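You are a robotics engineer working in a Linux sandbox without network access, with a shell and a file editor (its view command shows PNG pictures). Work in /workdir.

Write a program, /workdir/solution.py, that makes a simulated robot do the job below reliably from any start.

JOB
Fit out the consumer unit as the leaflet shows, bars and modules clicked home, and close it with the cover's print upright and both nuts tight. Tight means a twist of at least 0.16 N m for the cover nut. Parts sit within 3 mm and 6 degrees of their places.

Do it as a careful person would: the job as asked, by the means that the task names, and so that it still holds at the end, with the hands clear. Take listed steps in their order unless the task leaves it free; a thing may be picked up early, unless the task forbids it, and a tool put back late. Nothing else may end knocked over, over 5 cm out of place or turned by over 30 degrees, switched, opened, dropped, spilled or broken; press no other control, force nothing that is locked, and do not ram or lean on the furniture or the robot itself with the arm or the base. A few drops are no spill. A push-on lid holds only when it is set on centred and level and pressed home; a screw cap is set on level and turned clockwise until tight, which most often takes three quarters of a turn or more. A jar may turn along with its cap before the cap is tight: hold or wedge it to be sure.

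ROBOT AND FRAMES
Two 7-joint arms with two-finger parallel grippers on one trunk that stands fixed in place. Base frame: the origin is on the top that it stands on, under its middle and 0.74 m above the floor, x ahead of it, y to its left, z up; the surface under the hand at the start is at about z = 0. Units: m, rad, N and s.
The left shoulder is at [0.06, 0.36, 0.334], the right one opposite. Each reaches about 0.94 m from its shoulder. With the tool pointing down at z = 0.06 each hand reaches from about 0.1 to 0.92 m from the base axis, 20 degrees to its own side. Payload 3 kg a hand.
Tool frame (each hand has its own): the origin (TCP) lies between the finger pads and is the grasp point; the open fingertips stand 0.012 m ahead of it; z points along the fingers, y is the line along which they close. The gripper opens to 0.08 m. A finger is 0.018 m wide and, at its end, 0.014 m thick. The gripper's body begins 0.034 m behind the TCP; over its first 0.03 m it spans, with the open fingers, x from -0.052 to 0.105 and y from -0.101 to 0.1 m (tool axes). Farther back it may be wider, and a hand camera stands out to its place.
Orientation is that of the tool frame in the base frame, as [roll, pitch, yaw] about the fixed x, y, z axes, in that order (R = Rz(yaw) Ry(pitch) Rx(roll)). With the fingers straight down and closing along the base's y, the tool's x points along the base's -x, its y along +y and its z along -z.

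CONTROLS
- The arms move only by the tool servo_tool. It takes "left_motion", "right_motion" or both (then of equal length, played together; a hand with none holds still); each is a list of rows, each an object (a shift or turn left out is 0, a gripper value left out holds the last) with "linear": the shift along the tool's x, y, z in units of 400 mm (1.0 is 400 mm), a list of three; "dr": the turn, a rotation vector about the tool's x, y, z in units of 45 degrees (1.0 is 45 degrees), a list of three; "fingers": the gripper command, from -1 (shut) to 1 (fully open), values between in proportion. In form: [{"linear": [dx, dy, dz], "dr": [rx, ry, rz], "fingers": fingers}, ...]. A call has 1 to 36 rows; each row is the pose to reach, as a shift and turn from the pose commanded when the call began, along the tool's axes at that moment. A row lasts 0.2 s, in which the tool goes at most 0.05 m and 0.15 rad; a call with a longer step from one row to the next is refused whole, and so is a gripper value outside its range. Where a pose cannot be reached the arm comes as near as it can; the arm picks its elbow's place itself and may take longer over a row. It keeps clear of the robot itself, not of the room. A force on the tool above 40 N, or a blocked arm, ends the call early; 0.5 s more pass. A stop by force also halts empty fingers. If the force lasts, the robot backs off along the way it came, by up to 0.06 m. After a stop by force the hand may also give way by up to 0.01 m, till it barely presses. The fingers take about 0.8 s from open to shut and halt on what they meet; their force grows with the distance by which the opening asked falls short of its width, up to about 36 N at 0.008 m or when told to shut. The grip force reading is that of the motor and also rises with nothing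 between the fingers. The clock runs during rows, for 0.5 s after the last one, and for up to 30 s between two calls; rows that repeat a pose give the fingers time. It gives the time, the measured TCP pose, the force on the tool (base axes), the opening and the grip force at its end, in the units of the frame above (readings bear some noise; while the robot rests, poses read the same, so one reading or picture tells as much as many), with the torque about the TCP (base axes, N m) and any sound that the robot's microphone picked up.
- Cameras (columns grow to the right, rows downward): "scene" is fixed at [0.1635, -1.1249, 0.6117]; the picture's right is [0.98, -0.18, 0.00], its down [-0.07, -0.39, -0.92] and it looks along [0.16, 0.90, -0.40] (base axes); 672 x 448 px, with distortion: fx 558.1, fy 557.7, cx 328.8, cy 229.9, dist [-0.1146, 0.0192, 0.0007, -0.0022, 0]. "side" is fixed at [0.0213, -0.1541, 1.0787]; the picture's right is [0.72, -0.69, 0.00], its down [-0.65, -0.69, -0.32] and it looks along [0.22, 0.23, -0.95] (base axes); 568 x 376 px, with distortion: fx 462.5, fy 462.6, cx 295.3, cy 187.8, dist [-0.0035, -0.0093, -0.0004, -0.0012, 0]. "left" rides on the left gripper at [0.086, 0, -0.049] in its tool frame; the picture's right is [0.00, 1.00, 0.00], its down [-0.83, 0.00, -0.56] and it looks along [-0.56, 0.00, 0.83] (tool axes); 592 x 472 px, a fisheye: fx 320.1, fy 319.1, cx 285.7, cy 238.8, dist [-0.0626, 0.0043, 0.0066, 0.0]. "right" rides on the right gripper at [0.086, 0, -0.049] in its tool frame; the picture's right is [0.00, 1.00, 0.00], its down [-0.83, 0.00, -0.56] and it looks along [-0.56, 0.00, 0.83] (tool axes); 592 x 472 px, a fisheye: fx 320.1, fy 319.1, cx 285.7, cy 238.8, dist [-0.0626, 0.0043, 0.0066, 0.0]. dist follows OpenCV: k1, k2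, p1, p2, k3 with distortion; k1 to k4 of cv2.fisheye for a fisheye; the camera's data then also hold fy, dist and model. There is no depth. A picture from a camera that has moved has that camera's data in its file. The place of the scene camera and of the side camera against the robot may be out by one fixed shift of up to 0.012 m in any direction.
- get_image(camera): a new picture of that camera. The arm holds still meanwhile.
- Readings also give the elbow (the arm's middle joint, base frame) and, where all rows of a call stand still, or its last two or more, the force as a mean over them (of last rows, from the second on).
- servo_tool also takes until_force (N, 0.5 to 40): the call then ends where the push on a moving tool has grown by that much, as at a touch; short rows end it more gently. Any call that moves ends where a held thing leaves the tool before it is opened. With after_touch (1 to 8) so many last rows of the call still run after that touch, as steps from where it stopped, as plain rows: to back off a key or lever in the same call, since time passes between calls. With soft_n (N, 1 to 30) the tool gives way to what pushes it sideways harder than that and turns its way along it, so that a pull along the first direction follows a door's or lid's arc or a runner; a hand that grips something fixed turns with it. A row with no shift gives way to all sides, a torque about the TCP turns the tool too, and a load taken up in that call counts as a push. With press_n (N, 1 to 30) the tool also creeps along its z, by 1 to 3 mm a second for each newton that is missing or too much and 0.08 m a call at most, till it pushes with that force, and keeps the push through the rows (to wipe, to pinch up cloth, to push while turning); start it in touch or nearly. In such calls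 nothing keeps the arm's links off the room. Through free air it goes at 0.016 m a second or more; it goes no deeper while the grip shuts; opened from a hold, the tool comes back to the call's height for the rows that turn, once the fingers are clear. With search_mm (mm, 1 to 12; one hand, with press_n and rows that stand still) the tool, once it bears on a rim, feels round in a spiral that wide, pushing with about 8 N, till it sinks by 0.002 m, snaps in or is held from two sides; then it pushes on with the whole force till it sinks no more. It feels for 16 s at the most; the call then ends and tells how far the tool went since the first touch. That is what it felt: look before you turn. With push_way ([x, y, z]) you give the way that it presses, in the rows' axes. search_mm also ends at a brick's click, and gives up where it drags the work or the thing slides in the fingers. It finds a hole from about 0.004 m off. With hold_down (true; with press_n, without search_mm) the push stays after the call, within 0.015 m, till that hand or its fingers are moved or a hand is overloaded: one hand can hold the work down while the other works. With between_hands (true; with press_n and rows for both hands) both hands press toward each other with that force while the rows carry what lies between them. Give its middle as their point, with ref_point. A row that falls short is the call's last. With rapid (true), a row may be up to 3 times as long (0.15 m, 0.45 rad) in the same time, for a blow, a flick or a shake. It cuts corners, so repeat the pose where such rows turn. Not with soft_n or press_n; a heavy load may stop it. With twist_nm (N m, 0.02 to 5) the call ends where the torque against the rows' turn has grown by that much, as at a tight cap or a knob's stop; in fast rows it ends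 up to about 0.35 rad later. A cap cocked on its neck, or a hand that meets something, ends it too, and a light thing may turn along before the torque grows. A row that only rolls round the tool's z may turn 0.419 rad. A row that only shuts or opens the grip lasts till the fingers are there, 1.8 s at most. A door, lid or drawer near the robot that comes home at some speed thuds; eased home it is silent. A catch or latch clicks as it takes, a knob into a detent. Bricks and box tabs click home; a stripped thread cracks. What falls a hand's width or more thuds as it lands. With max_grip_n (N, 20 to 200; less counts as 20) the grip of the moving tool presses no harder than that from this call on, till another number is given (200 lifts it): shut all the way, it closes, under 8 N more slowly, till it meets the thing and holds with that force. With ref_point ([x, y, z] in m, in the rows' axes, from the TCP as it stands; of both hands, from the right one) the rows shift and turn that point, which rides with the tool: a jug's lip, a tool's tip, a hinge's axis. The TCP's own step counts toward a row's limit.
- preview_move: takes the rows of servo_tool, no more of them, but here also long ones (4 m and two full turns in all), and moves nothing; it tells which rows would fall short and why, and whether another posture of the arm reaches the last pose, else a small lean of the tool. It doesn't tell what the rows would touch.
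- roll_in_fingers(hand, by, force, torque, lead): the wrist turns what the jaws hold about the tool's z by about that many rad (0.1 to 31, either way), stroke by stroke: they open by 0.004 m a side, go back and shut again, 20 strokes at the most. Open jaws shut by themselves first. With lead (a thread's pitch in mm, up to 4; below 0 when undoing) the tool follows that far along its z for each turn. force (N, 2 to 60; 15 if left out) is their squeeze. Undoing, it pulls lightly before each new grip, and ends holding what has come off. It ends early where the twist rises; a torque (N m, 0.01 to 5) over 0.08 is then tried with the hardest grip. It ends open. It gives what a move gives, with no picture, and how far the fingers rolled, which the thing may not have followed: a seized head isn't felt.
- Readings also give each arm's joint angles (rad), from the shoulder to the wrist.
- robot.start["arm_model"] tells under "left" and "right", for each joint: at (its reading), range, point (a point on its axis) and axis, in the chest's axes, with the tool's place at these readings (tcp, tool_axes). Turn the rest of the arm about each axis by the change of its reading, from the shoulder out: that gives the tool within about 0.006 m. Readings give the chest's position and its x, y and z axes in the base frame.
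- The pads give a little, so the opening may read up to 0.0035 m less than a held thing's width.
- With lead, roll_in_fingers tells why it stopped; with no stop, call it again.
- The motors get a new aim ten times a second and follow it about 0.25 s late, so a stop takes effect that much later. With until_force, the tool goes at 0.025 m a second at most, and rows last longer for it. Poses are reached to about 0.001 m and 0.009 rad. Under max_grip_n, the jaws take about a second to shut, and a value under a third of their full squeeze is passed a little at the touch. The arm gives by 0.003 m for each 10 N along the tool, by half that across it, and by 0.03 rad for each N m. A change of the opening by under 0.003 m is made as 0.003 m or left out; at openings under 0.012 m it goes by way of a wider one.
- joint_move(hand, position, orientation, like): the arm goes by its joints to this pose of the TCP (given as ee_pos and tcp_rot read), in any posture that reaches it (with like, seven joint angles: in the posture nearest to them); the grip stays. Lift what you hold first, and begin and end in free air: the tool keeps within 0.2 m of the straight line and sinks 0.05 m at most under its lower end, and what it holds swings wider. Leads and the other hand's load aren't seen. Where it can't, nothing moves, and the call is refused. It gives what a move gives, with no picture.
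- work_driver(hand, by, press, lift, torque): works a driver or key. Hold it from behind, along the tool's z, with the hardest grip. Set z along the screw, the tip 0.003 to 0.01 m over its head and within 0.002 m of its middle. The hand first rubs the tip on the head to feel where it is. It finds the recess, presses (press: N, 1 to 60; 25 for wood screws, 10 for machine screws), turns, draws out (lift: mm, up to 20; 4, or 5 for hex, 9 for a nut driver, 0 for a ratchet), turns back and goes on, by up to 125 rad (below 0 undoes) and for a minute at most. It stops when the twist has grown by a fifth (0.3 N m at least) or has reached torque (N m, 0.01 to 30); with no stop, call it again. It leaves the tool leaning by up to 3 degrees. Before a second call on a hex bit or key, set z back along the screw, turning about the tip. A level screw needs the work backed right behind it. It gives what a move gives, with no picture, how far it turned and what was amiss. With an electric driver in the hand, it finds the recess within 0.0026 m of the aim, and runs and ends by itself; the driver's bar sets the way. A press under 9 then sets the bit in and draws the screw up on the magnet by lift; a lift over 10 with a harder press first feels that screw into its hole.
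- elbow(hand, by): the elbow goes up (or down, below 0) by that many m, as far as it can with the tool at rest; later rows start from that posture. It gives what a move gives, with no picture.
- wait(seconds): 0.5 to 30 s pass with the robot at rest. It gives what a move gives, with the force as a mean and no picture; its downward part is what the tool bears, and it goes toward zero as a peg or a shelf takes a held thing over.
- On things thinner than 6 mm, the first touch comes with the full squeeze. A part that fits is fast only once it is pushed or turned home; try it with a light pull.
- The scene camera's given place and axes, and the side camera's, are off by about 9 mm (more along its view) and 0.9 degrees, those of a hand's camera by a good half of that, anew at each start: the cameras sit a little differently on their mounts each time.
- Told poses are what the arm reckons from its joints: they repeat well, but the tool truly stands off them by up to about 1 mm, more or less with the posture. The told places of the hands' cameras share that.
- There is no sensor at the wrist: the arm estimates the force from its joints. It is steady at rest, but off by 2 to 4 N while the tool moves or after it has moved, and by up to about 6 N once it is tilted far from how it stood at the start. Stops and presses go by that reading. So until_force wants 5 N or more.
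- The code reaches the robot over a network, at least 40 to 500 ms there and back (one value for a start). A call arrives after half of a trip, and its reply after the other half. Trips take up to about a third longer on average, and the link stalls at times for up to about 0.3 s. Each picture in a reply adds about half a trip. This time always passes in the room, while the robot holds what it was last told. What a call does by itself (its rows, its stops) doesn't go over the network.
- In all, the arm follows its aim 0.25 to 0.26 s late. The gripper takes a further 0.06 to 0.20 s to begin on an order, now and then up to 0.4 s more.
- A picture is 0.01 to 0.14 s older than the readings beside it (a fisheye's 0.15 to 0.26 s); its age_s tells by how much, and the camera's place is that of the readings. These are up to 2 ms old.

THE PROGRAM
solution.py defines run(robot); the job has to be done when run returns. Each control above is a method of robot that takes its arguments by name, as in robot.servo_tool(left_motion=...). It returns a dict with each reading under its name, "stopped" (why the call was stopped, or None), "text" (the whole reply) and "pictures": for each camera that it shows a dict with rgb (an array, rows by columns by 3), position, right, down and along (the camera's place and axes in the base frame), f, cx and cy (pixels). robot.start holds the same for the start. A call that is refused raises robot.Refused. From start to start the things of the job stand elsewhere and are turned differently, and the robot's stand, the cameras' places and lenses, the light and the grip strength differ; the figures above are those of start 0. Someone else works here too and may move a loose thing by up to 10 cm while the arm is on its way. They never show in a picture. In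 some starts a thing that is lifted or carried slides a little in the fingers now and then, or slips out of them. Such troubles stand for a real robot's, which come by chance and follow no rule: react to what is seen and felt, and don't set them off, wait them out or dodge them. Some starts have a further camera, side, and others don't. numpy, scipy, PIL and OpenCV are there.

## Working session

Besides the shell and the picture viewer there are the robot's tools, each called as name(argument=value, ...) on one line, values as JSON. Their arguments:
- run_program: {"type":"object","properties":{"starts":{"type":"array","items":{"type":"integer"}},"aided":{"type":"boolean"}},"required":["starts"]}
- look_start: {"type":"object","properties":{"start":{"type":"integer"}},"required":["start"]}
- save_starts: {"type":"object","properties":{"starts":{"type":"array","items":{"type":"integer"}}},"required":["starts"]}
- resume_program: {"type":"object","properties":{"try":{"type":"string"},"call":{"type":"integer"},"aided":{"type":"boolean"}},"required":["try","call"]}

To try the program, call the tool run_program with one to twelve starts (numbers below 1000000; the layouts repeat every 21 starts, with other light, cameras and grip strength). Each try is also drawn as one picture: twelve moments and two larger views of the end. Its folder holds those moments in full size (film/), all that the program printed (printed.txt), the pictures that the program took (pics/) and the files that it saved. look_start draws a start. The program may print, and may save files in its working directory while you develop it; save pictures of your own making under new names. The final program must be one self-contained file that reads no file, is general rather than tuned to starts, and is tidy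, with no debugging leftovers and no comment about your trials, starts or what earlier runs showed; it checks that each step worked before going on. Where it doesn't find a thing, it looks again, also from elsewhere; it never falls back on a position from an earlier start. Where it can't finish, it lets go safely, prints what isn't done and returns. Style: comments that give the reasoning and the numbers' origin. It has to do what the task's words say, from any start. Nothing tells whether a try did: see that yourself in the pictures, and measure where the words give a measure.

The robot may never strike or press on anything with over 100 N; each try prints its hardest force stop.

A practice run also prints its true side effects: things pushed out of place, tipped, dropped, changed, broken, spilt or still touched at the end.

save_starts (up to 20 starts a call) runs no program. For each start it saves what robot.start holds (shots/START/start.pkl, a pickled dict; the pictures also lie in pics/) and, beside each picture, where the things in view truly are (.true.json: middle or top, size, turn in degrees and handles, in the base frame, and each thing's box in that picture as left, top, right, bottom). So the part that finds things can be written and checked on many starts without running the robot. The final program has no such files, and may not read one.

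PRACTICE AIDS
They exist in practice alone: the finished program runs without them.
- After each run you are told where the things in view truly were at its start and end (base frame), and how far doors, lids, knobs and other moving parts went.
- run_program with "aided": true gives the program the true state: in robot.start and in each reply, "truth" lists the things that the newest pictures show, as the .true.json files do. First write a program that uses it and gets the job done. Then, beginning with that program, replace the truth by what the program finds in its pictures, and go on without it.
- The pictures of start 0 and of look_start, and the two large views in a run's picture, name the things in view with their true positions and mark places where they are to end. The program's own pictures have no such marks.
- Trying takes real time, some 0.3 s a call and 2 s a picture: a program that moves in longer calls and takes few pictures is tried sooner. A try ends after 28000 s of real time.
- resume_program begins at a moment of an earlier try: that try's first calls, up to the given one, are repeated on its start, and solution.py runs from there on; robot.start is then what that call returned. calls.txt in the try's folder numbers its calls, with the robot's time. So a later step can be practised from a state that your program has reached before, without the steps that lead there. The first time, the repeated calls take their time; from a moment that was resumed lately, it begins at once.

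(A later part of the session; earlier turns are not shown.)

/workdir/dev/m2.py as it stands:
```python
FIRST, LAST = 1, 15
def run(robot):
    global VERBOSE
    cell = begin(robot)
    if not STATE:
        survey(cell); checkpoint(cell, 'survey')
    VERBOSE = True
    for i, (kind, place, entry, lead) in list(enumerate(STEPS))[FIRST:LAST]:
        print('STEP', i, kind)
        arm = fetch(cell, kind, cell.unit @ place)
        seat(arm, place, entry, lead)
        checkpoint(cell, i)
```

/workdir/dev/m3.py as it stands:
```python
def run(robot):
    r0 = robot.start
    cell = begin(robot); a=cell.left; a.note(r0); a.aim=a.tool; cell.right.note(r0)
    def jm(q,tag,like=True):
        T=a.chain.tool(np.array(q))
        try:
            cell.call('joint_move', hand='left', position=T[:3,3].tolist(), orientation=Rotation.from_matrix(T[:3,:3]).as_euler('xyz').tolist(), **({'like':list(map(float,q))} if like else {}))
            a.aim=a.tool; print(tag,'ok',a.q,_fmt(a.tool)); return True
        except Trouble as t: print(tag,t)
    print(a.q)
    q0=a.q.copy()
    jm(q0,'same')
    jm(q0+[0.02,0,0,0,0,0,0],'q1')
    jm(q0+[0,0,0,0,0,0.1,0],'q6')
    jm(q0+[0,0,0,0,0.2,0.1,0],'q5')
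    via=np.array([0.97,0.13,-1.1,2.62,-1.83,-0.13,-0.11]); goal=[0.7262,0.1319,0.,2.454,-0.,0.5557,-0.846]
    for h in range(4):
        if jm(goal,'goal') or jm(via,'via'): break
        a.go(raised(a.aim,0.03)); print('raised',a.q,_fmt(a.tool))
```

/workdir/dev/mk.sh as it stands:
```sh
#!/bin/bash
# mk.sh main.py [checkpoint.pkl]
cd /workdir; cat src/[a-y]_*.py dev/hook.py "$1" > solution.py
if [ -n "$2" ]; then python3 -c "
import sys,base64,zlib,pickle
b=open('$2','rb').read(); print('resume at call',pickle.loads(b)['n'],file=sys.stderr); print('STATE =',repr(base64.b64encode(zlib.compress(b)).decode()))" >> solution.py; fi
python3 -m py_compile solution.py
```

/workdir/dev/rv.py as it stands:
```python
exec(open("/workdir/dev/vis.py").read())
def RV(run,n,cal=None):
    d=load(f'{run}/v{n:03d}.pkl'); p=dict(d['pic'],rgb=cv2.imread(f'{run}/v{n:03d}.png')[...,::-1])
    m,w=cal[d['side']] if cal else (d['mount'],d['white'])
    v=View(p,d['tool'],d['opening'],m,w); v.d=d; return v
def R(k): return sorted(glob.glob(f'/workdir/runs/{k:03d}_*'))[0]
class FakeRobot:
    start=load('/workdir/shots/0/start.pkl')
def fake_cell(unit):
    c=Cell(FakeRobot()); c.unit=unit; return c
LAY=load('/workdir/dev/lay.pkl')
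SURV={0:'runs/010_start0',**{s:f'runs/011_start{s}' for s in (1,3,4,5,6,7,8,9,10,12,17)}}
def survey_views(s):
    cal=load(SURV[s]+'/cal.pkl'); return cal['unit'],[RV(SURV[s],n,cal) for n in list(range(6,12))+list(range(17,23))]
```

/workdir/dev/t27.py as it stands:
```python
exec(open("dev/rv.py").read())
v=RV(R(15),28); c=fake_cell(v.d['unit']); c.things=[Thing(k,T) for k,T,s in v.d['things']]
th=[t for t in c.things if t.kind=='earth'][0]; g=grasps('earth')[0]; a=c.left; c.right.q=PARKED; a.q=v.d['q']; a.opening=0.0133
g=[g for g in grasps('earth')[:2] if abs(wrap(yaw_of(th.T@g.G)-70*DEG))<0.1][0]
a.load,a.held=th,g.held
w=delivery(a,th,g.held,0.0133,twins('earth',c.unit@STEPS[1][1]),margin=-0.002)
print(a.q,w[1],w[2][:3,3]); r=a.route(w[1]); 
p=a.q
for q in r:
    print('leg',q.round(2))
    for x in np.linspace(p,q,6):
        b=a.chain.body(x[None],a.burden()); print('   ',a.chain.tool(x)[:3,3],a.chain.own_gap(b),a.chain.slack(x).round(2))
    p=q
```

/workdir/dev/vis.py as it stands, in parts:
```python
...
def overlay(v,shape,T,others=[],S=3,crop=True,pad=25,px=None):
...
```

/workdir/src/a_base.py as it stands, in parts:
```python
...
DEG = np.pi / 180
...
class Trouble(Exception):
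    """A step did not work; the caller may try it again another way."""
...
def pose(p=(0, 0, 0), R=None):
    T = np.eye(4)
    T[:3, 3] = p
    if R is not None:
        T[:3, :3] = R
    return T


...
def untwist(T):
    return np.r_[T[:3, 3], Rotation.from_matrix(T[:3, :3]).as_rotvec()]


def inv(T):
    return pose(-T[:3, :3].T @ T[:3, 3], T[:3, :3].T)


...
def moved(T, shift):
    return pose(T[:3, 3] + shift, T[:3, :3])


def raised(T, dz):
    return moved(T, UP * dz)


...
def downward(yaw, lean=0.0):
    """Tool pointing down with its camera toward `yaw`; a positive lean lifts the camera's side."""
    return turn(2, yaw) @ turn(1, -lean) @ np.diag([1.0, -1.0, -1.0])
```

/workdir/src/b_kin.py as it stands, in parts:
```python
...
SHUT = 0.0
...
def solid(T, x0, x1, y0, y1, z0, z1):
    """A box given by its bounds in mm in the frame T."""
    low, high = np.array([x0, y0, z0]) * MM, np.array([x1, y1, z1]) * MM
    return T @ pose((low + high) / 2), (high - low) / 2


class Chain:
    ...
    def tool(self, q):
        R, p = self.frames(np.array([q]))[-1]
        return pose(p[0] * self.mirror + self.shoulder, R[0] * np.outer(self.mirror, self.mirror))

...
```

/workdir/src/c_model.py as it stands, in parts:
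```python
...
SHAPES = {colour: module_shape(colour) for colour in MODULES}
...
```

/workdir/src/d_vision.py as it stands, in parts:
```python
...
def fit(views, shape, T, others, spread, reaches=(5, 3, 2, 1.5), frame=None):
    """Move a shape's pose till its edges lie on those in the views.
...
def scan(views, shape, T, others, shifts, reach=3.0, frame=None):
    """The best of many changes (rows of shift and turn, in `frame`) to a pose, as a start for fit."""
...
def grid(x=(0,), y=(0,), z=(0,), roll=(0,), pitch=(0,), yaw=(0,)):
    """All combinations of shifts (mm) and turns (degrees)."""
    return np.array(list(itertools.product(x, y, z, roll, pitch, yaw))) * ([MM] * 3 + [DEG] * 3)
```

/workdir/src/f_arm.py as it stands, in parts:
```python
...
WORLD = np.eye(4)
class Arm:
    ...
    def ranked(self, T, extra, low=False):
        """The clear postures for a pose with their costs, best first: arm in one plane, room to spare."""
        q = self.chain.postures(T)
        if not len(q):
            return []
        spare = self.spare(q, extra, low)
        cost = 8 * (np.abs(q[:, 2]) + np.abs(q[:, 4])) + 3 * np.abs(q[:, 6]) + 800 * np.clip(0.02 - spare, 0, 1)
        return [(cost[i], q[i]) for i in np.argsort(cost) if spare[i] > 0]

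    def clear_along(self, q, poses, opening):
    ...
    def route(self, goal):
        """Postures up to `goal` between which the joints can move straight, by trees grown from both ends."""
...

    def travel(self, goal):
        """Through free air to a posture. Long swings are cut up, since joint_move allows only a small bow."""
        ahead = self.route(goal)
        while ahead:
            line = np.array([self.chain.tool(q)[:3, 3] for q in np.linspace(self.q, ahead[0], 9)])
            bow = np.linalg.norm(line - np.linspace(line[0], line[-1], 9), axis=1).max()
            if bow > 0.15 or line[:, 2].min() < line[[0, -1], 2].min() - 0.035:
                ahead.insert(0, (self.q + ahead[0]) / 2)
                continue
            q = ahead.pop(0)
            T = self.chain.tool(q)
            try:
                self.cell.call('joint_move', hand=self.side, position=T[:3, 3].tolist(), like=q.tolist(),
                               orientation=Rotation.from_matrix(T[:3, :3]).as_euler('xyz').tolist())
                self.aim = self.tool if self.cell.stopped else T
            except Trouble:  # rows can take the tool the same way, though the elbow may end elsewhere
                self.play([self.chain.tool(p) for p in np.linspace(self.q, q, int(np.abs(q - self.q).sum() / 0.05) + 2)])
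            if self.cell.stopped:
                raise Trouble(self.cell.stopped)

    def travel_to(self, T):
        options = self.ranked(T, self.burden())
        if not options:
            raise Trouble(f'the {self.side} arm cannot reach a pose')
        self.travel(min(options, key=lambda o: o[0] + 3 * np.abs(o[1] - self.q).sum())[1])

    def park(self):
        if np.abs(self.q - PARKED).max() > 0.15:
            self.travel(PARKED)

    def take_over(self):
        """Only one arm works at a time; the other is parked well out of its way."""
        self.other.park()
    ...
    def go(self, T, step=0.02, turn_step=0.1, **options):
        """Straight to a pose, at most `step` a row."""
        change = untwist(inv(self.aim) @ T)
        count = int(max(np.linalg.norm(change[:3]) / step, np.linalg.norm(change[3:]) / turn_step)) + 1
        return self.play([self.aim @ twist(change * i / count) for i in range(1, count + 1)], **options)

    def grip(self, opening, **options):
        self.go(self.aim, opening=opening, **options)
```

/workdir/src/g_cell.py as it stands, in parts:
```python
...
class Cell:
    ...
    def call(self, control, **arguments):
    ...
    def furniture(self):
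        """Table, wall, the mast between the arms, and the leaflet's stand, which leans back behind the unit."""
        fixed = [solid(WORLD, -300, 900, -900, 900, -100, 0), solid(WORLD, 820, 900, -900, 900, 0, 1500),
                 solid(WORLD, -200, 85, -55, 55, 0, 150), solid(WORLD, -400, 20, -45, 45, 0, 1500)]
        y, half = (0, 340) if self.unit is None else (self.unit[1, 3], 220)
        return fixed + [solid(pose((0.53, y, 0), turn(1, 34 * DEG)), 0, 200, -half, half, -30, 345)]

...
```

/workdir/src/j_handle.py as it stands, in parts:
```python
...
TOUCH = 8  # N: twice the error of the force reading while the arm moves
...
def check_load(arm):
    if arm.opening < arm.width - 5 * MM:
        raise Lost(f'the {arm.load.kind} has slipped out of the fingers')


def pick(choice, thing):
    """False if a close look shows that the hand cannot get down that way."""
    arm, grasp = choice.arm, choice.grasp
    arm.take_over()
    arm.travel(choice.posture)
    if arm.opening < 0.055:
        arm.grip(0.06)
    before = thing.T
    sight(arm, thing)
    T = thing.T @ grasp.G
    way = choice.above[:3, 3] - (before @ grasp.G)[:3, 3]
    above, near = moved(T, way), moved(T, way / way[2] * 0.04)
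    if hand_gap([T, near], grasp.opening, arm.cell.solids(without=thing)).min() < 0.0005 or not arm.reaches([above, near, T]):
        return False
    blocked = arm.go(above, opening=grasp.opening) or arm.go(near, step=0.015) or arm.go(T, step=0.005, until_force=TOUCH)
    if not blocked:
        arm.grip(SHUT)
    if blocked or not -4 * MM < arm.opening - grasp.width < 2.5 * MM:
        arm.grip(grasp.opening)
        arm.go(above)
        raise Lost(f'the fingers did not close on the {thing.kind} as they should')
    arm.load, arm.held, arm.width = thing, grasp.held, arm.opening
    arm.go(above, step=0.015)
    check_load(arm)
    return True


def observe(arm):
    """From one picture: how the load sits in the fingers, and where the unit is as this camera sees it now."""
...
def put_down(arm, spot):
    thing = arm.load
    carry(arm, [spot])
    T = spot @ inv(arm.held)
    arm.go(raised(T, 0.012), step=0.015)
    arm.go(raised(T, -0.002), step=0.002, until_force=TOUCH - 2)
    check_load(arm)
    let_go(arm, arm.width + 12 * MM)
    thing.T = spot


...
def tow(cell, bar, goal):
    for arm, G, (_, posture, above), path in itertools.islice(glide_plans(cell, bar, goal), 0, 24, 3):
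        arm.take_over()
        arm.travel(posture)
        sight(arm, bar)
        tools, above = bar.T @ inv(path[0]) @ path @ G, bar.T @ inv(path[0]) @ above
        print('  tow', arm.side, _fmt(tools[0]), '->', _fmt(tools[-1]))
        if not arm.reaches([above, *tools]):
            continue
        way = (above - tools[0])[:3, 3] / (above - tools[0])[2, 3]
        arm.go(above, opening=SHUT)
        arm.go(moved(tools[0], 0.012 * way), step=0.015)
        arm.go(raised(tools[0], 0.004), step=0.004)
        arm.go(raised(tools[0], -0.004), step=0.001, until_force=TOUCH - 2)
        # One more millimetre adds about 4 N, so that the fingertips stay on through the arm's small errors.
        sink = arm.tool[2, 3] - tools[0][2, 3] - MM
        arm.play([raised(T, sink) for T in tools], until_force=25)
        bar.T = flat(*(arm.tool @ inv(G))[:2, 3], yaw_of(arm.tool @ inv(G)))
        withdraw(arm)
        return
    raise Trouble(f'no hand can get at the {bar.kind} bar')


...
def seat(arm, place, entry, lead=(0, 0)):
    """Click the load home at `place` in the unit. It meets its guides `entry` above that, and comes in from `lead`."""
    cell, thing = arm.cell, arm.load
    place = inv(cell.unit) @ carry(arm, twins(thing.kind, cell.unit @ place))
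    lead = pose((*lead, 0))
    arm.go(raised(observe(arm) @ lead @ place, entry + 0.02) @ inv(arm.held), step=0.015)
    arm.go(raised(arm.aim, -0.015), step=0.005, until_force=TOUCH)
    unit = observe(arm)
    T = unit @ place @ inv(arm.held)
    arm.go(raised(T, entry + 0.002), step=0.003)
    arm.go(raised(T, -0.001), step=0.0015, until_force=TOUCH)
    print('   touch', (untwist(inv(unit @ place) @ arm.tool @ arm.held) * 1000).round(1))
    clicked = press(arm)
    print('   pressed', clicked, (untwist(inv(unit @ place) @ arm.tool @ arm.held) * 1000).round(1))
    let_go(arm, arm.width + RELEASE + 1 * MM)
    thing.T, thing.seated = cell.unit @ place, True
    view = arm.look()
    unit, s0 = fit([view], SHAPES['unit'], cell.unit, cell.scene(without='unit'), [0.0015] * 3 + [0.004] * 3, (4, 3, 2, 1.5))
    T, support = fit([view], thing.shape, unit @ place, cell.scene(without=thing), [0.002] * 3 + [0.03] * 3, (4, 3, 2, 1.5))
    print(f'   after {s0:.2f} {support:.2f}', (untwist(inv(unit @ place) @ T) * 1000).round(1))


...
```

resume_program(try="016_start0", call=127, aided=true)

```text
start 0: the program ran to its end; ended at 242 s after 6 calls; force stops 0; side effects: cu earth bar is still touched; picture: runs/017_start0/film.png
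truly, at the start (base frame, m): cable inlet middle [0.166, 0.137, 0.012], turned -92.0 degrees; cable inlet middle [0.208, 0.014, 0.012], turned -101.0 degrees; comb busbar middle [0.485, -0.17, 0.015], turned -90.0 degrees; consumer unit cover middle [0.396, 0.43, 0.028], turned -83.0 degrees; neutral bar middle [0.164, 0.264, 0.011], turned -122.0 degrees; earth bar middle [0.252, 0.406, 0.011], turned -110.0 degrees; red main switch middle [0.376, -0.231, 0.037], turned -92.0 degrees; yellow trip switch middle [0.394, -0.103, 0.037], turned -107.0 degrees; purple marked breaker middle [0.251, -0.254, 0.037], turned -94.0 degrees; blue marked breaker middle [0.224, -0.096, 0.037], turned -100.0 degrees; blue marked breaker middle [0.137, -0.246, 0.037], turned -113.0 degrees; black marked breaker middle [0.259, -0.199, 0.037], turned -97.0 degrees; green marked breaker middle [0.25, -0.321, 0.037], turned -65.0 degrees; green marked breaker middle [0.282, -0.149, 0.037], turned -80.0 degrees; stair timer module middle [0.393, -0.168, 0.035], turned -98.0 degrees; blank module middle [0.402, -0.306, 0.033], turned -99.0 degrees
truly, at the end (base frame, m): cable inlet middle [0.166, 0.137, 0.012], turned -92.0 degrees; cable inlet middle [0.208, 0.014, 0.012], turned -101.0 degrees; comb busbar middle [0.485, -0.17, 0.015], turned -90.0 degrees; consumer unit cover middle [0.396, 0.43, 0.028], turned -83.0 degrees; neutral bar middle [0.422, 0.16, 0.036], turned -90.0 degrees; earth bar middle [0.477, 0.323, 0.135], turned -105.0 degrees; red main switch middle [0.376, -0.231, 0.037], turned -92.0 degrees; yellow trip switch middle [0.394, -0.103, 0.037], turned -107.0 degrees; purple marked breaker middle [0.251, -0.254, 0.037], turned -94.0 degrees; blue marked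 breaker middle [0.224, -0.096, 0.037], turned -100.0 degrees; blue marked breaker middle [0.137, -0.246, 0.037], turned -113.0 degrees; black marked breaker middle [0.259, -0.199, 0.037], turned -97.0 degrees; green marked breaker middle [0.25, -0.321, 0.037], turned -65.0 degrees; green marked breaker middle [0.282, -0.149, 0.037], turned -80.0 degrees; stair timer module middle [0.393, -0.168, 0.035], turned -98.0 degrees; blank module middle [0.402, -0.306, 0.033], turned -99.0 degrees
[ 0.833  0.243 -1.241  2.697 -2.562 -0.426  0.284]
same ok [ 0.833  0.243 -1.239  2.697 -2.562 -0.426  0.284] [302.6 418.5 106.2] yaw 70.0 tilt 0.1
q1 ok [ 0.848  0.241 -1.236  2.698 -2.564 -0.424  0.288] [303.3 414.1 105.9] yaw 69.0 tilt 0.1
q6 ok [ 0.84   0.241 -1.248  2.7   -2.56  -0.321  0.281] [315.  435.9  98.4] yaw 69.9 tilt 6.1
q5 ok [ 0.838  0.243 -1.25   2.702 -2.347 -0.323  0.267] [340.6 420.4  99.6] yaw 80.8 tilt 7.3
goal joint_move was refused: it found no way there; nothing moved
via ok [ 0.929  0.108 -1.061  2.637 -1.782 -0.112 -0.175] [474.1 323.1 140.1] yaw 74.5 tilt 24.4
```

```bash
cd /workdir && sed -i "s/a.q=v.d\['q'\];/a.q=np.array([ 0.833,0.243,-1.241,2.697,-2.562,-0.426,0.284]);/" dev/t27.py && cat >> dev/t27.py <<'E'
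for g in r+[w[1]]:
    line=np.array([a.chain.tool(q)[:3,3] for q in np.linspace(a.q,g,9)])
    print('bow',np.linalg.norm(line-np.linspace(line[0],line[-1],9),axis=1).round(3),'tilt',[round(np.arccos(-a.chain.tool(q)[2,2])/DEG) for q in np.linspace(a.q,g,9)])
E
python3 dev/t27.py
```

```text
[ 0.833  0.243 -1.241  2.697 -2.562 -0.426  0.284] [ 0.7262  0.1319  0.      2.454  -0.      0.5557 -0.846 ] [0.422  0.0386 0.1465]
leg [ 0.79  0.05 -0.52  2.41 -0.88  0.23 -0.49]
    [0.3025 0.4188 0.1062] [0.0845] 0.15
    [0.3959 0.3727 0.1101] [0.0946] 0.28
    [0.4767 0.3254 0.1326] [0.1017] 0.41
    [0.5388 0.2783 0.1671] [0.1235] 0.51
    [0.5787 0.2311 0.2062] [0.1485] 0.57
    [0.5951 0.1815 0.2436] [0.1469] 0.63
leg [ 0.73  0.13  0.    2.45 -0.    0.56 -0.85]
    [0.5951 0.1815 0.2436] [0.1469] 0.63
    [0.5737 0.1507 0.225 ] [0.1459] 0.62
    [0.5455 0.1208 0.2049] [0.1449] 0.61
    [0.5106 0.0921 0.1843] [0.1437] 0.6
    [0.4693 0.0646 0.1644] [0.1425] 0.59
    [0.422  0.0386 0.1465] [0.1411] 0.58
bow [0.    0.029 0.049 0.062 0.067 0.063 0.051 0.03  0.   ] tilt [0, 8, 16, 22, 27, 31, 33, 34, 33]
bow [0.    0.059 0.105 0.135 0.148 0.141 0.114 0.067 0.   ] tilt [0, 10, 18, 23, 25, 23, 18, 11, 0]
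bow [0.    0.059 0.105 0.135 0.148 0.141 0.114 0.067 0.   ] tilt [0, 10, 18, 23, 25, 23, 18, 11, 0]
```

```bash
cd /workdir && python3 - <<'E'
s=open('dev/m3.py').read()
s=s[:s.index("    jm(q0,'same')")]+'''    via=np.array([0.79,0.05,-0.52,2.41,-0.88,0.23,-0.49]); goal=np.array([0.7262,0.1319,0.,2.454,-0.,0.5557,-0.846])
    if not jm(via,'via'):
        for f in (0.8,0.6,0.4,0.2):
            if jm(q0+(via-q0)*f,f): break
        q1=a.q.copy()
        for f in (0.25,0.5,0.75,1): jm(q1+(via-q1)*f,('then',f))
    jm(goal,'goal')
    for f in (0.1,0.2,0.3,0.4): jm(goal+(via-goal)*f*2.5,('back',f))
'''
open('dev/m3.py','w').write(s)
E
dev/mk.sh dev/m3.py runs/015_start0/ck_0.pkl
```

```text
resume at call 114
```

resume_program(try="016_start0", call=127, aided=true)

```text
start 0: the program ran to its end; ended at 251 s after 13 calls; force stops 0; side effects: cu earth bar is still touched; picture: runs/018_start0/film.png
truly, at the start (base frame, m): cable inlet middle [0.166, 0.137, 0.012], turned -92.0 degrees; cable inlet middle [0.208, 0.014, 0.012], turned -101.0 degrees; comb busbar middle [0.485, -0.17, 0.015], turned -90.0 degrees; consumer unit cover middle [0.396, 0.43, 0.028], turned -83.0 degrees; neutral bar middle [0.164, 0.264, 0.011], turned -122.0 degrees; earth bar middle [0.252, 0.406, 0.011], turned -110.0 degrees; red main switch middle [0.376, -0.231, 0.037], turned -92.0 degrees; yellow trip switch middle [0.394, -0.103, 0.037], turned -107.0 degrees; purple marked breaker middle [0.251, -0.254, 0.037], turned -94.0 degrees; blue marked breaker middle [0.224, -0.096, 0.037], turned -100.0 degrees; blue marked breaker middle [0.137, -0.246, 0.037], turned -113.0 degrees; black marked breaker middle [0.259, -0.199, 0.037], turned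 -97.0 degrees; green marked breaker middle [0.25, -0.321, 0.037], turned -65.0 degrees; green marked breaker middle [0.282, -0.149, 0.037], turned -80.0 degrees; stair timer module middle [0.393, -0.168, 0.035], turned -98.0 degrees; blank module middle [0.402, -0.306, 0.033], turned -99.0 degrees
truly, at the end (base frame, m): cable inlet middle [0.166, 0.137, 0.012], turned -92.0 degrees; cable inlet middle [0.208, 0.014, 0.012], turned -101.0 degrees; comb busbar middle [0.485, -0.17, 0.015], turned -90.0 degrees; consumer unit cover middle [0.396, 0.43, 0.028], turned -83.0 degrees; neutral bar middle [0.422, 0.16, 0.036], turned -90.0 degrees; earth bar middle [0.599, 0.183, 0.24], turned -90.0 degrees; red main switch middle [0.376, -0.231, 0.037], turned -92.0 degrees; yellow trip switch middle [0.394, -0.103, 0.037], turned -107.0 degrees; purple marked breaker middle [0.251, -0.254, 0.037], turned -94.0 degrees; blue marked breaker middle [0.224, -0.096, 0.037], turned -100.0 degrees; blue marked breaker middle [0.137, -0.246, 0.037], turned -113.0 degrees; black marked breaker middle [0.259, -0.199, 0.037], turned -97.0 degrees; green marked breaker middle [0.25, -0.321, 0.037], turned -65.0 degrees; green marked breaker middle [0.282, -0.149, 0.037], turned -80.0 degrees; stair timer module middle [0.393, -0.168, 0.035], turned -98.0 degrees; blank module middle [0.402, -0.306, 0.033], turned -99.0 degrees
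[ 0.833  0.243 -1.241  2.697 -2.562 -0.426  0.284]
via joint_move was refused: it found no way there; nothing moved
0.8 joint_move was refused: it found no way there; nothing moved
0.6 joint_move was refused: it found no way there; nothing moved
0.4 ok [ 0.777  0.155 -0.913  2.583 -1.897 -0.152 -0.021] [476.7 326.  133.5] yaw 75.7 tilt 23.5
('then', 0.25) ok [ 0.74   0.12  -0.773  2.545 -1.635 -0.045 -0.147] [525.4 291.  159.9] yaw 79.7 tilt 29.1
('then', 0.5) ok [ 0.782  0.101 -0.716  2.496 -1.4    0.042 -0.25 ] [561.5 256.1 188.9] yaw 83.5 tilt 32.8
('then', 0.75) ok [ 0.805  0.077 -0.637  2.454 -1.134  0.134 -0.374] [585.2 220.1 218.1] yaw 87.3 tilt 33.9
('then', 1) ok [ 0.829  0.051 -0.557  2.409 -0.881  0.239 -0.487] [595.8 183.1 245.7] yaw 90.4 tilt 32.9
goal ok [ 0.75   0.129 -0.023  2.457  0.003  0.555 -0.848] [420.6  38.8 146.6] yaw 89.8 tilt 0.1
('back', 0.1) ok [ 0.717  0.112 -0.106  2.442 -0.218  0.476 -0.763] [480.7  72.2 170. ] yaw 90.5 tilt 9.5
('back', 0.2) ok [ 0.686  0.091 -0.188  2.428 -0.456  0.4   -0.654] [529.5 107.  195.7] yaw 91.2 tilt 18.4
('back', 0.3) ok [ 0.648  0.066 -0.264  2.421 -0.684  0.314 -0.56 ] [567.4 144.3 221.6] yaw 91.0 tilt 26.3
('back', 0.4) ok [ 0.599  0.047 -0.332  2.409 -0.895  0.232 -0.485] [595.8 183.4 245.4] yaw 90.1 tilt 32.9
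```

```bash
cd /workdir && python3 - <<'E'
s=open('src/f_arm.py').read()
a=s.index("    def travel(self, goal):"); b=s.index("    def travel_to(")
s=s[:a]+'''    def travel(self, goal):
        """Through free air to a posture. Legs that bow much, or that the robot refuses, are cut in two."""
        ahead = self.route(goal)
        while ahead:
            q = ahead[0]
            line = np.array([self.chain.tool(p)[:3, 3] for p in np.linspace(self.q, q, 9)])
            bow = np.linalg.norm(line - np.linspace(line[0], line[-1], 9), axis=1).max()
            if bow < 0.12 and line[:, 2].min() > line[[0, -1], 2].min() - 0.03 and self.swing(q):
                ahead.pop(0)
            elif np.abs(q - self.q).max() > 0.15:
                ahead.insert(0, (self.q + q) / 2)
            else:
                raise Trouble(f'the {self.side} arm refuses to go on')

    def swing(self, q):
        T = self.chain.tool(q)
        try:
            self.cell.call('joint_move', hand=self.side, position=T[:3, 3].tolist(), like=q.tolist(),
                           orientation=Rotation.from_matrix(T[:3, :3]).as_euler('xyz').tolist())
        except Trouble:
            return False
        self.aim = T
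        self.check_arrival(0.008)
        return True

    def check_arrival(self, within):
        miss = untwist(inv(self.aim) @ self.tool)
        if self.cell.stopped or np.linalg.norm(miss[:3]) > within or np.linalg.norm(miss[3:]) > 0.05:
            self.aim = self.tool
            raise Trouble(self.cell.stopped or f'the {self.side} hand did not get where it was sent')

'''+s[b:]
s=s.replace('''    def grip(self''','''    def move(self, T, **options):
        """As go, where nothing should be in the way."""
        self.go(T, **options)
        self.check_arrival(0.003)

    def grip(self''')
s=s.replace('''        cost = 8 * (np.abs(q[:, 2]) + np.abs(q[:, 4])) + 3 * np.abs(q[:, 6]) + 800 * np.clip(0.02 - spare, 0, 1)
''','''        cost = 8 * (np.abs(q[:, 2]) + np.abs(q[:, 4])) + 3 * np.abs(q[:, 6]) + 800 * np.clip(0.02 - spare, 0, 1)
        cost += 15 * (np.abs(q[:, 4]) > np.pi / 2)  # a wrist turned over takes a wide swing to turn back
''')
open('src/f_arm.py','w').write(s)
s=open('src/g_cell.py').read()
s=s.replace("solid(WORLD, 820, 900,","solid(WORLD, 750, 900,")
open('src/g_cell.py','w').write(s)
s=open('src/j_handle.py').read()
s=s.replace("""    blocked = arm.go(above, opening=grasp.opening) or arm.go(near, step=0.015) or arm.go(T, step=0.005, until_force=TOUCH)
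""","""    arm.move(above, opening=grasp.opening)
    arm.move(near, step=0.015)
    blocked = arm.go(T, step=0.005, until_force=TOUCH)
""")
s=s.replace("""    arm.go(above, step=0.015)
    check_load(arm)""","""    arm.move(above, step=0.015)
    check_load(arm)""")
s=s.replace("    arm.go(raised(T, 0.012), step=0.015)","    arm.move(raised(T, 0.03), step=0.015)")
s=s.replace("arm.go(raised(T, -0.002), step=0.002,","arm.go(raised(T, -0.002), step=0.003,")
s=s.replace("""        arm.go(above, opening=SHUT)
        arm.go(moved(tools[0], 0.012 * way), step=0.015)
        arm.go(raised(tools[0], 0.004), step=0.004)
""","""        arm.move(above, opening=SHUT)
        arm.move(moved(tools[0], 0.012 * way), step=0.015)
        arm.move(raised(tools[0], 0.004), step=0.004)
""")
s=s.replace("    arm.go(raised(observe(arm) @ lead @ place, entry + 0.02)","    arm.move(raised(observe(arm) @ lead @ place, entry + 0.02)")
open('src/j_handle.py','w').write(s)
E
dev/mk.sh dev/m2.py runs/015_start0/ck_0.pkl
```

```text
resume at call 114
```

resume_program(try="015_start0", call=114, aided=true)

```text
start 0: the program crashed; ended at 539 s after 207 calls; force stops 0; side effects: none; picture: runs/019_start0/film.png
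truly, at the start (base frame, m): cable inlet middle [0.166, 0.137, 0.012], turned -92.0 degrees; cable inlet middle [0.208, 0.014, 0.012], turned -101.0 degrees; comb busbar middle [0.485, -0.17, 0.015], turned -90.0 degrees; consumer unit cover middle [0.396, 0.43, 0.028], turned -83.0 degrees; neutral bar middle [0.164, 0.264, 0.011], turned -122.0 degrees; earth bar middle [0.252, 0.406, 0.011], turned -110.0 degrees; red main switch middle [0.376, -0.231, 0.037], turned -92.0 degrees; yellow trip switch middle [0.394, -0.103, 0.037], turned -107.0 degrees; purple marked breaker middle [0.251, -0.254, 0.037], turned -94.0 degrees; blue marked breaker middle [0.224, -0.096, 0.037], turned -100.0 degrees; blue marked breaker middle [0.137, -0.246, 0.037], turned -113.0 degrees; black marked breaker middle [0.259, -0.199, 0.037], turned -97.0 degrees; green marked breaker middle [0.25, -0.321, 0.037], turned -65.0 degrees; green marked breaker middle [0.282, -0.149, 0.037], turned -80.0 degrees; stair timer module middle [0.393, -0.168, 0.035], turned -98.0 degrees; blank module middle [0.402, -0.306, 0.033], turned -99.0 degrees
truly, at the end (base frame, m): cable inlet middle [0.271, 0.04, 0.033], turned -90.0 degrees; cable inlet middle [0.271, 0.16, 0.033], turned 90.0 degrees; comb busbar middle [0.485, -0.17, 0.015], turned -90.0 degrees; consumer unit cover middle [0.396, 0.43, 0.028], turned -83.0 degrees; neutral bar middle [0.422, 0.16, 0.036], turned -90.0 degrees; earth bar middle [0.422, 0.04, 0.036], turned -90.0 degrees; red main switch middle [0.36, 0.199, 0.06], turned -90.0 degrees; yellow trip switch middle [0.36, 0.163, 0.059], turned -90.0 degrees; purple marked breaker middle [0.36, 0.133, 0.059], turned -90.0 degrees; blue marked breaker middle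 [0.224, -0.095, 0.037], turned -100.0 degrees; blue marked breaker middle [0.137, -0.246, 0.037], turned -113.0 degrees; black marked breaker middle [0.259, -0.199, 0.037], turned -97.0 degrees; green marked breaker middle [0.25, -0.321, 0.037], turned -65.0 degrees; green marked breaker middle [0.282, -0.149, 0.037], turned -80.0 degrees; stair timer module middle [0.393, -0.168, 0.035], turned -98.0 degrees; blank module middle [0.402, -0.306, 0.033], turned -99.0 degrees
 0.6  2.7  6.9  0.6]
   unit 0.99 [-2.1 -0.1  0.3  0.1 -0.8  0.3]
   view 50 left
   held purple 0.87 [  1.7  -0.2  -1.3  -0.9 -11.3  -2.1]
   unit 1.00 [-0.  -0.1  0.2 -0.  -0.6 -0.6]
   [509s] servo_tool l [359.7 131.   83.3] yaw 89.8 tilt 0.3 F [ 1.2 -0.7  0.1] M [-0.13  0.12  0.01] w 44.6  row 6 (left hand): the force on the tool changed by as much as w
   touch [-0.3 -0.3  2.3 -2.1  1.2  0.7]
   [511s] servo_tool l [360.1 130.7  83.1] yaw 89.8 tilt 0.4 F [0.3 0.3 6.2] M [-0.06  0.24 -0.01] w 44.6  
   [512s] servo_tool l [360.4 130.2  83. ] yaw 89.9 tilt 0.3 F [ 2.2 -0.5  5.6] M [-0.11  0.19 -0.03] w 44.6  
   [513s] servo_tool l [360.2 130.1  81.9] yaw 89.9 tilt 0.4 F [-3.   2.1 14.4] M [-0.02  0.13  0.  ] w 44.6  
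   [514s] servo_tool l [360.3 130.3  81.9] yaw 89.8 tilt 0.1 F [-4.8  1.  19. ] M [-0.13  0.2  -0.07] w 44.6  
   [515s] servo_tool l [360.3 130.   81.9] yaw 89.8 tilt 0.3 F [-6.6  4.  24. ] M [-0.04  0.01  0.01] w 44.6  
   [516s] servo_tool l [360.4 130.2  81.8] yaw 89.8 tilt 0.1 F [-5.9  4.3 28.1] M [-0.24  0.14 -0.1 ] w 44.6  
   pressed False [ 0.7  0.5  0.8 -0.1 -1.8 -0.3]
   view 51 left
   after 1.00 0.42 [-0.5  0.3 -0.3 -4.9 -6.8  1.3]
== checkpoint 6 after call 311 clock 522 cpu 25
STEP 7 blue
 choice ('left', 1) cost 14 q [ 1.23  0.13 -0.    2.44 -0.    0.57 -0.53] [223.7 -99.1  59.4] yaw 79.2 tilt 0.0
   view 52 left
   sight blue 0.93 [-1.2  0.2  0.1 -0.3  0.3  7.7]
   [539s] servo_tool l [224.  -97.7 109. ] yaw 79.6 tilt 0.2 F [ 2.2 -0.3 -1.8] M [-0.14  0.4  -0.02] w 2.5  row 4 (left hand): the held thing left the tool; the commanded p
Traceback (most recent call last):
  File "solution.py", line 1488, in run
    arm = fetch(cell, kind, cell.unit @ place)
  File "solution.py", line 1365, in fetch
    if pick(choice, thing):
       ~~~~^^^^^^^^^^^^^^^
  File "solution.py", line 1218, in pick
    arm.move(above, step=0.015)
    ~~~~~~~~^^^^^^^^^^^^^^^^^^^
  File "solution.py", line 796, in move
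    self.check_arrival(0.003)
    ~~~~~~~~~~~~~~~~~~^^^^^^^
  File "solution.py", line 752, in check_arrival
    raise Trouble(self.cell.stopped or f'the {self.side} hand did not get where it was sent')
<run_path>.Trouble: stopped in row 4 (left hand): the held thing left the tool; the commanded pose is now the measured one
```

```bash
cd /workdir && grep -v "^   view\|   unit\|checkpoint" runs/019_start0/printed.txt | sed -E 's/servo_tool //; s/M \[[^]]*\]//; s/\((left|right) hand\): the force on the tool changed.*/touch/; s/yaw [-0-9.]* tilt [0-9.]*//; s/  +/ /g' | cut -c1-120 | sed -n 1,88p
```

```text
STEP 1 earth
 choice ('left', 1) cost 56 q [ 0.88 0.28 -1.31 2.71 -2.48 -0.45 0.19] [250.8 406.5 16.6] 
 sight earth 0.72 [ 0.6 0.4 -0. -0.1 0.1 -2. ]
 held earth 0.87 [-0.8 0.5 -0.4 -3.1 3.5 -0.5]
 held earth 0.90 [ 1.1 -0.4 -0.8 0.7 -3.7 1.6]
 [258s] l [422.3 40.5 42.5] F [ 1.2 -0.9 0.1] w 13.3 row 5 touch
 touch [-0.3 0.3 1.6 1.2 1.9 -4.6]
 [259s] l [422.6 40.3 42.3] F [-1.1 1.5 8. ] w 13.3 
 [260s] l [422.7 40.3 42.2] F [-2.9 2.5 12.9] w 13.3 
 [261s] l [422.7 40.3 42.1] F [-4.7 3.8 18. ] w 13.3 
 [262s] l [422.1 41. 41.3] F [-6.6 5.9 19.7] w 13.3 snap 
 pressed True [-0.7 0.1 0.4 1.2 -0.1 -2.6]
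 after 0.98 0.93 [-0.2 0.1 0.4 -5.2 2.2 -0.7]
STEP 2 inlet
 choice ('right', 1) cost 20 q [ 1.19 0.04 0. 2.72 0. 0.38 -3.34] [207.9 14.6 24. ] 
 sight inlet 0.96 [ 1.1 0.3 0. 0.1 -0. -12.4]
 held inlet 0.82 [-0.8 0.1 -0.9 0.8 42. 0.2]
 held inlet 0.87 [ -1. -0.2 1.1 4. -64.8 -2.4]
 [317s] r [271.9 156.7 68. ] F [ 0. -0.4 1. ] w 13.0 row 6 touch
 touch [-0.5 -0.2 22.3 2.2 1. 0.1]
 [319s] r [272.4 157.8 68.2] F [-0.7 -1.9 7.1] w 13.0 
 [320s] r [272.3 157.9 68.2] F [ 0.8 -2.2 11.1] w 13.0 
 [321s] r [272.3 158. 68.2] F [-0.1 -3.9 15.7] w 13.0 
 [322s] r [272.4 158.3 68.1] F [-0.5 -4.7 18. ] w 13.0 
 [323s] r [272.4 158.8 67.7] F [-0.4 -4.1 18.7] w 13.0 
 [324s] r [272.4 159. 67.6] F [-2.4 -3.7 21.8] w 13.0 
 pressed False [ 1.7 -0.7 21.9 0.2 3. 1.2]
 after 0.99 1.00 [ 0.2 0.3 0.1 1.3 -1.3 -3.3]
STEP 3 inlet
 choice ('right', 1) cost 21 q [ 0.7 0.34 0.63 2.36 -0.39 0.54 0.09] [165.7 137.7 24. ] 
 sight inlet 0.96 [-1.1 0. 0. -0.1 0. 2.4]
 held inlet 0.82 [-0.7 -0.1 -1.4 -0.9 81.3 0.3]
 held inlet 0.83 [ 0.2 0.1 0.1 -1.7 -9.3 1.9]
 [362s] r [272. 38. 67.7] F [-1. -5.2 3.1] w 13.0 row 5 touch
 touch [-0.3 -0.5 23.6 4.4 -1.8 -1.8]
 [364s] r [272. 37.5 67.2] F [-1.6 -7.2 8.4] w 13.0 
 [365s] r [271.3 37.7 62.2] F [-0.4 -7.6 3.1] w 13.0 
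 [366s] r [271.2 37.8 60.2] F [-1. -6.8 3.4] w 13.0 
 [367s] r [271.5 37.7 58.8] F [-1.4 -6.7 3.1] w 13.0 
 [368s] r [271.6 37.7 57.5] F [-1.5 -6.8 3. ] w 13.0 
 [369s] r [271.6 37.7 56.1] F [-1.4 -6.8 3.1] w 13.0 
 pressed False [-0.7 -0.3 11.9 -2.8 3.2 -0.3]
 after 0.97 0.98 [ 0. 0.2 0.2 1.9 -0.7 0.5]
STEP 4 red
 choice ('right', 0) cost 12 q [ 0.39 -0.24 -0. 2.91 -0. 0.48 -1.15] [ 375.6 -231.6 59.6] 
 sight red 0.94 [ 0.2 -0.1 -0.1 -0.6 0.1 -2.6]
 held red 0.71 [-0.5 0.1 0. -2.8 -7.7 1.2]
 held red 0.78 [ 0.7 -0.3 -0.3 -2.5 -2.7 0.7]
 touch [-0.6 0.4 1. 2.3 3.7 -2.2]
 [408s] r [360.5 198.3 82.1] F [-1.5 -3.6 6.6] w 45.0 
 [409s] r [360.6 198.4 82.1] F [-2.6 -5.4 11. ] w 45.0 
 [410s] r [360.7 198.4 82. ] F [-3.6 -7.3 15.3] w 45.0 
 [411s] r [360.8 198.4 82. ] F [-4.3 -9.2 19.5] w 45.0 
 [412s] r [360.9 198.4 81.9] F [ -4.9 -10. 21.4] w 45.0 
 [413s] r [360.9 198.4 81.9] F [ -5.4 -11. 23.6] w 45.0 
 pressed False [-0.5 0.6 0.7 -0.7 0.7 -0.2]
 after 1.00 0.89 [-0.4 0.4 1.1 0.6 -0.4 1.9]
STEP 5 yellow
 choice ('right', 0) cost 12 q [ 0.65 -0.03 -0. 2.66 -0. 0.51 -0.62] [ 393.4 -104.4 59.7] 
 sight yellow 0.93 [ 0.5 -0.4 -0.2 -0.4 -0.4 0.3]
 held yellow 0.73 [ 0.2 -0.1 -0.3 -2.6 -3.2 2.6]
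 held yellow 0.75 [-0. 0. 0.1 -0.4 -1.6 -1.6]
 [453s] r [360.5 162.4 82.3] F [-0.7 -1.2 5.3] w 45.0 
 touch [-0.5 0.3 1.2 -0.1 -0.9 -1.8]
 [454s] r [360.6 162.5 82.2] F [-1. -2. 7.9] w 45.0 
 [455s] r [360.7 162.6 82.1] F [-2. -3.7 12.3] w 45.0 
 [456s] r [360.7 162.8 82.1] F [-2.8 -5.2 16.6] w 45.0 
 [457s] r [360.7 162.9 82. ] F [-3.6 -6.7 20.9] w 45.0 
 [458s] r [360.2 161.7 81.1] F [ -5.7 -11. 21.5] w 45.0 snap 
 pressed True [ 0.2 -0. -0. -1.1 -0.9 -1.8]
 after 1.00 0.89 [ 0. 0.2 -0.1 0.2 -2.1 -1.4]
STEP 6 purple
 choice ('left', 1) cost 19 q [ 1.13 0.52 0.16 1.84 -0.11 0.79 -0.31] [ 251. -257.5 59.8] 
 sight purple 0.91 [-1.5 1.4 -0.1 0. 0.2 -3.1]
 held purple 0.51 [-0.8 0.4 0.6 2.7 6.9 0.6]
 held purple 0.87 [ 1.7 -0.2 -1.3 -0.9 -11.3 -2.1]
 [509s] l [359.7 131. 83.3] F [ 1.2 -0.7 0.1] w 44.6 row 6 touch
 touch [-0.3 -0.3 2.3 -2.1 1.2 0.7]
 [511s] l [360.1 130.7 83.1] F [0.3 0.3 6.2] w 44.6 
 [512s] l [360.4 130.2 83. ] F [ 2.2 -0.5 5.6] w 44.6 
 [513s] l [360.2 130.1 81.9] F [-3. 2.1 14.4] w 44.6 
 [514s] l [360.3 130.3 81.9] F [-4.8 1. 19. ] w 44.6 
 [515s] l [360.3 130. 81.9] F [-6.6 4. 24. ] w 44.6 
 [516s] l [360.4 130.2 81.8] F [-5.9 4.3 28.1] w 44.6 
 pressed False [ 0.7 0.5 0.8 -0.1 -1.8 -0.3]
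 after 1.00 0.42 [-0.5 0.3 -0.3 -4.9 -6.8 1.3]
STEP 7 blue
 choice ('left', 1) cost 14 q [ 1.23 0.13 -0. 2.44 -0. 0.57 -0.53] [223.7 -99.1 59.4] 
```

```bash
cd /workdir && head -c 600 shots/0/pics/*side*.true.json; cat > dev/t28.py <<'E'
exec(open("dev/rv.py").read())
def inhand(run,n):
    v=RV(run,n); k,held=v.d['load']; S=SHAPES[k]; T=v.tool@held; U=v.d['unit']
    others=[(SHAPES[kk],t) for kk,t,s in v.d['things'] if kk!=k]+[(SHAPES['unit'],U)]
    T=scan([v],S,T,others,grid(x=np.arange(-6, 6.1), z=np.arange(-6, 6.1), pitch=range(-9, 10, 3)), 3, v.tool)
    T,s=fit([v],S,T,others,(0.004, 0.0007, 0.004, 0.02, 0.1, 0.02), (5, 3, 2, 1.5), v.tool)
    print(n,s,untwist(inv(v.tool)@T@pose((0,0,0.06))@pose(R=downward(0).T if (inv(v.tool)@T)[0,0]>0 else downward(np.pi).T))*1000)
    return overlay(v,S,T,others,crop=False,S=1.5)
if __name__=='__main__':
    cv2.imwrite('view/a.png',np.hstack([inhand(R(19),n) for n in (49,50)]))
E
python3 dev/t28.py
```

```text
{"time_s": 0.0, "things": [{"name": "cable inlet", "centre": [0.166, 0.137, 0.012], "size": [0.031, 0.014, 0.024], "yaw": -92.0, "tilt": 0, "foot_top_z": [0.0, 0.024], "box": [251, 193, 265, 208]}, {"name": "cable inlet", "centre": [0.208, 0.014, 0.012], "size": [0.031, 0.014, 0.024], "yaw": -101.0, "tilt": 0, "foot_top_z": [0.0, 0.024], "box": [300, 217, 312, 233]}, {"name": "comb busbar", "centre": [0.485, -0.17, 0.015], "size": [0.124, 0.008, 0.021], "yaw": -90.0, "tilt": 0, "foot_top_z": [0.005, 0.026], "box": [424, 181, 467, 221]}, {"name": "consumer unit cover", "centre": [0.396, 0.43, 049 0.5118286609649658 [2.2439 0.3695 0.0695 2.6769 6.8985 0.6421]
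50 0.8731806874275208 [ 3.9749  0.169  -1.1562  1.7488 -4.4031 -1.4379]
```

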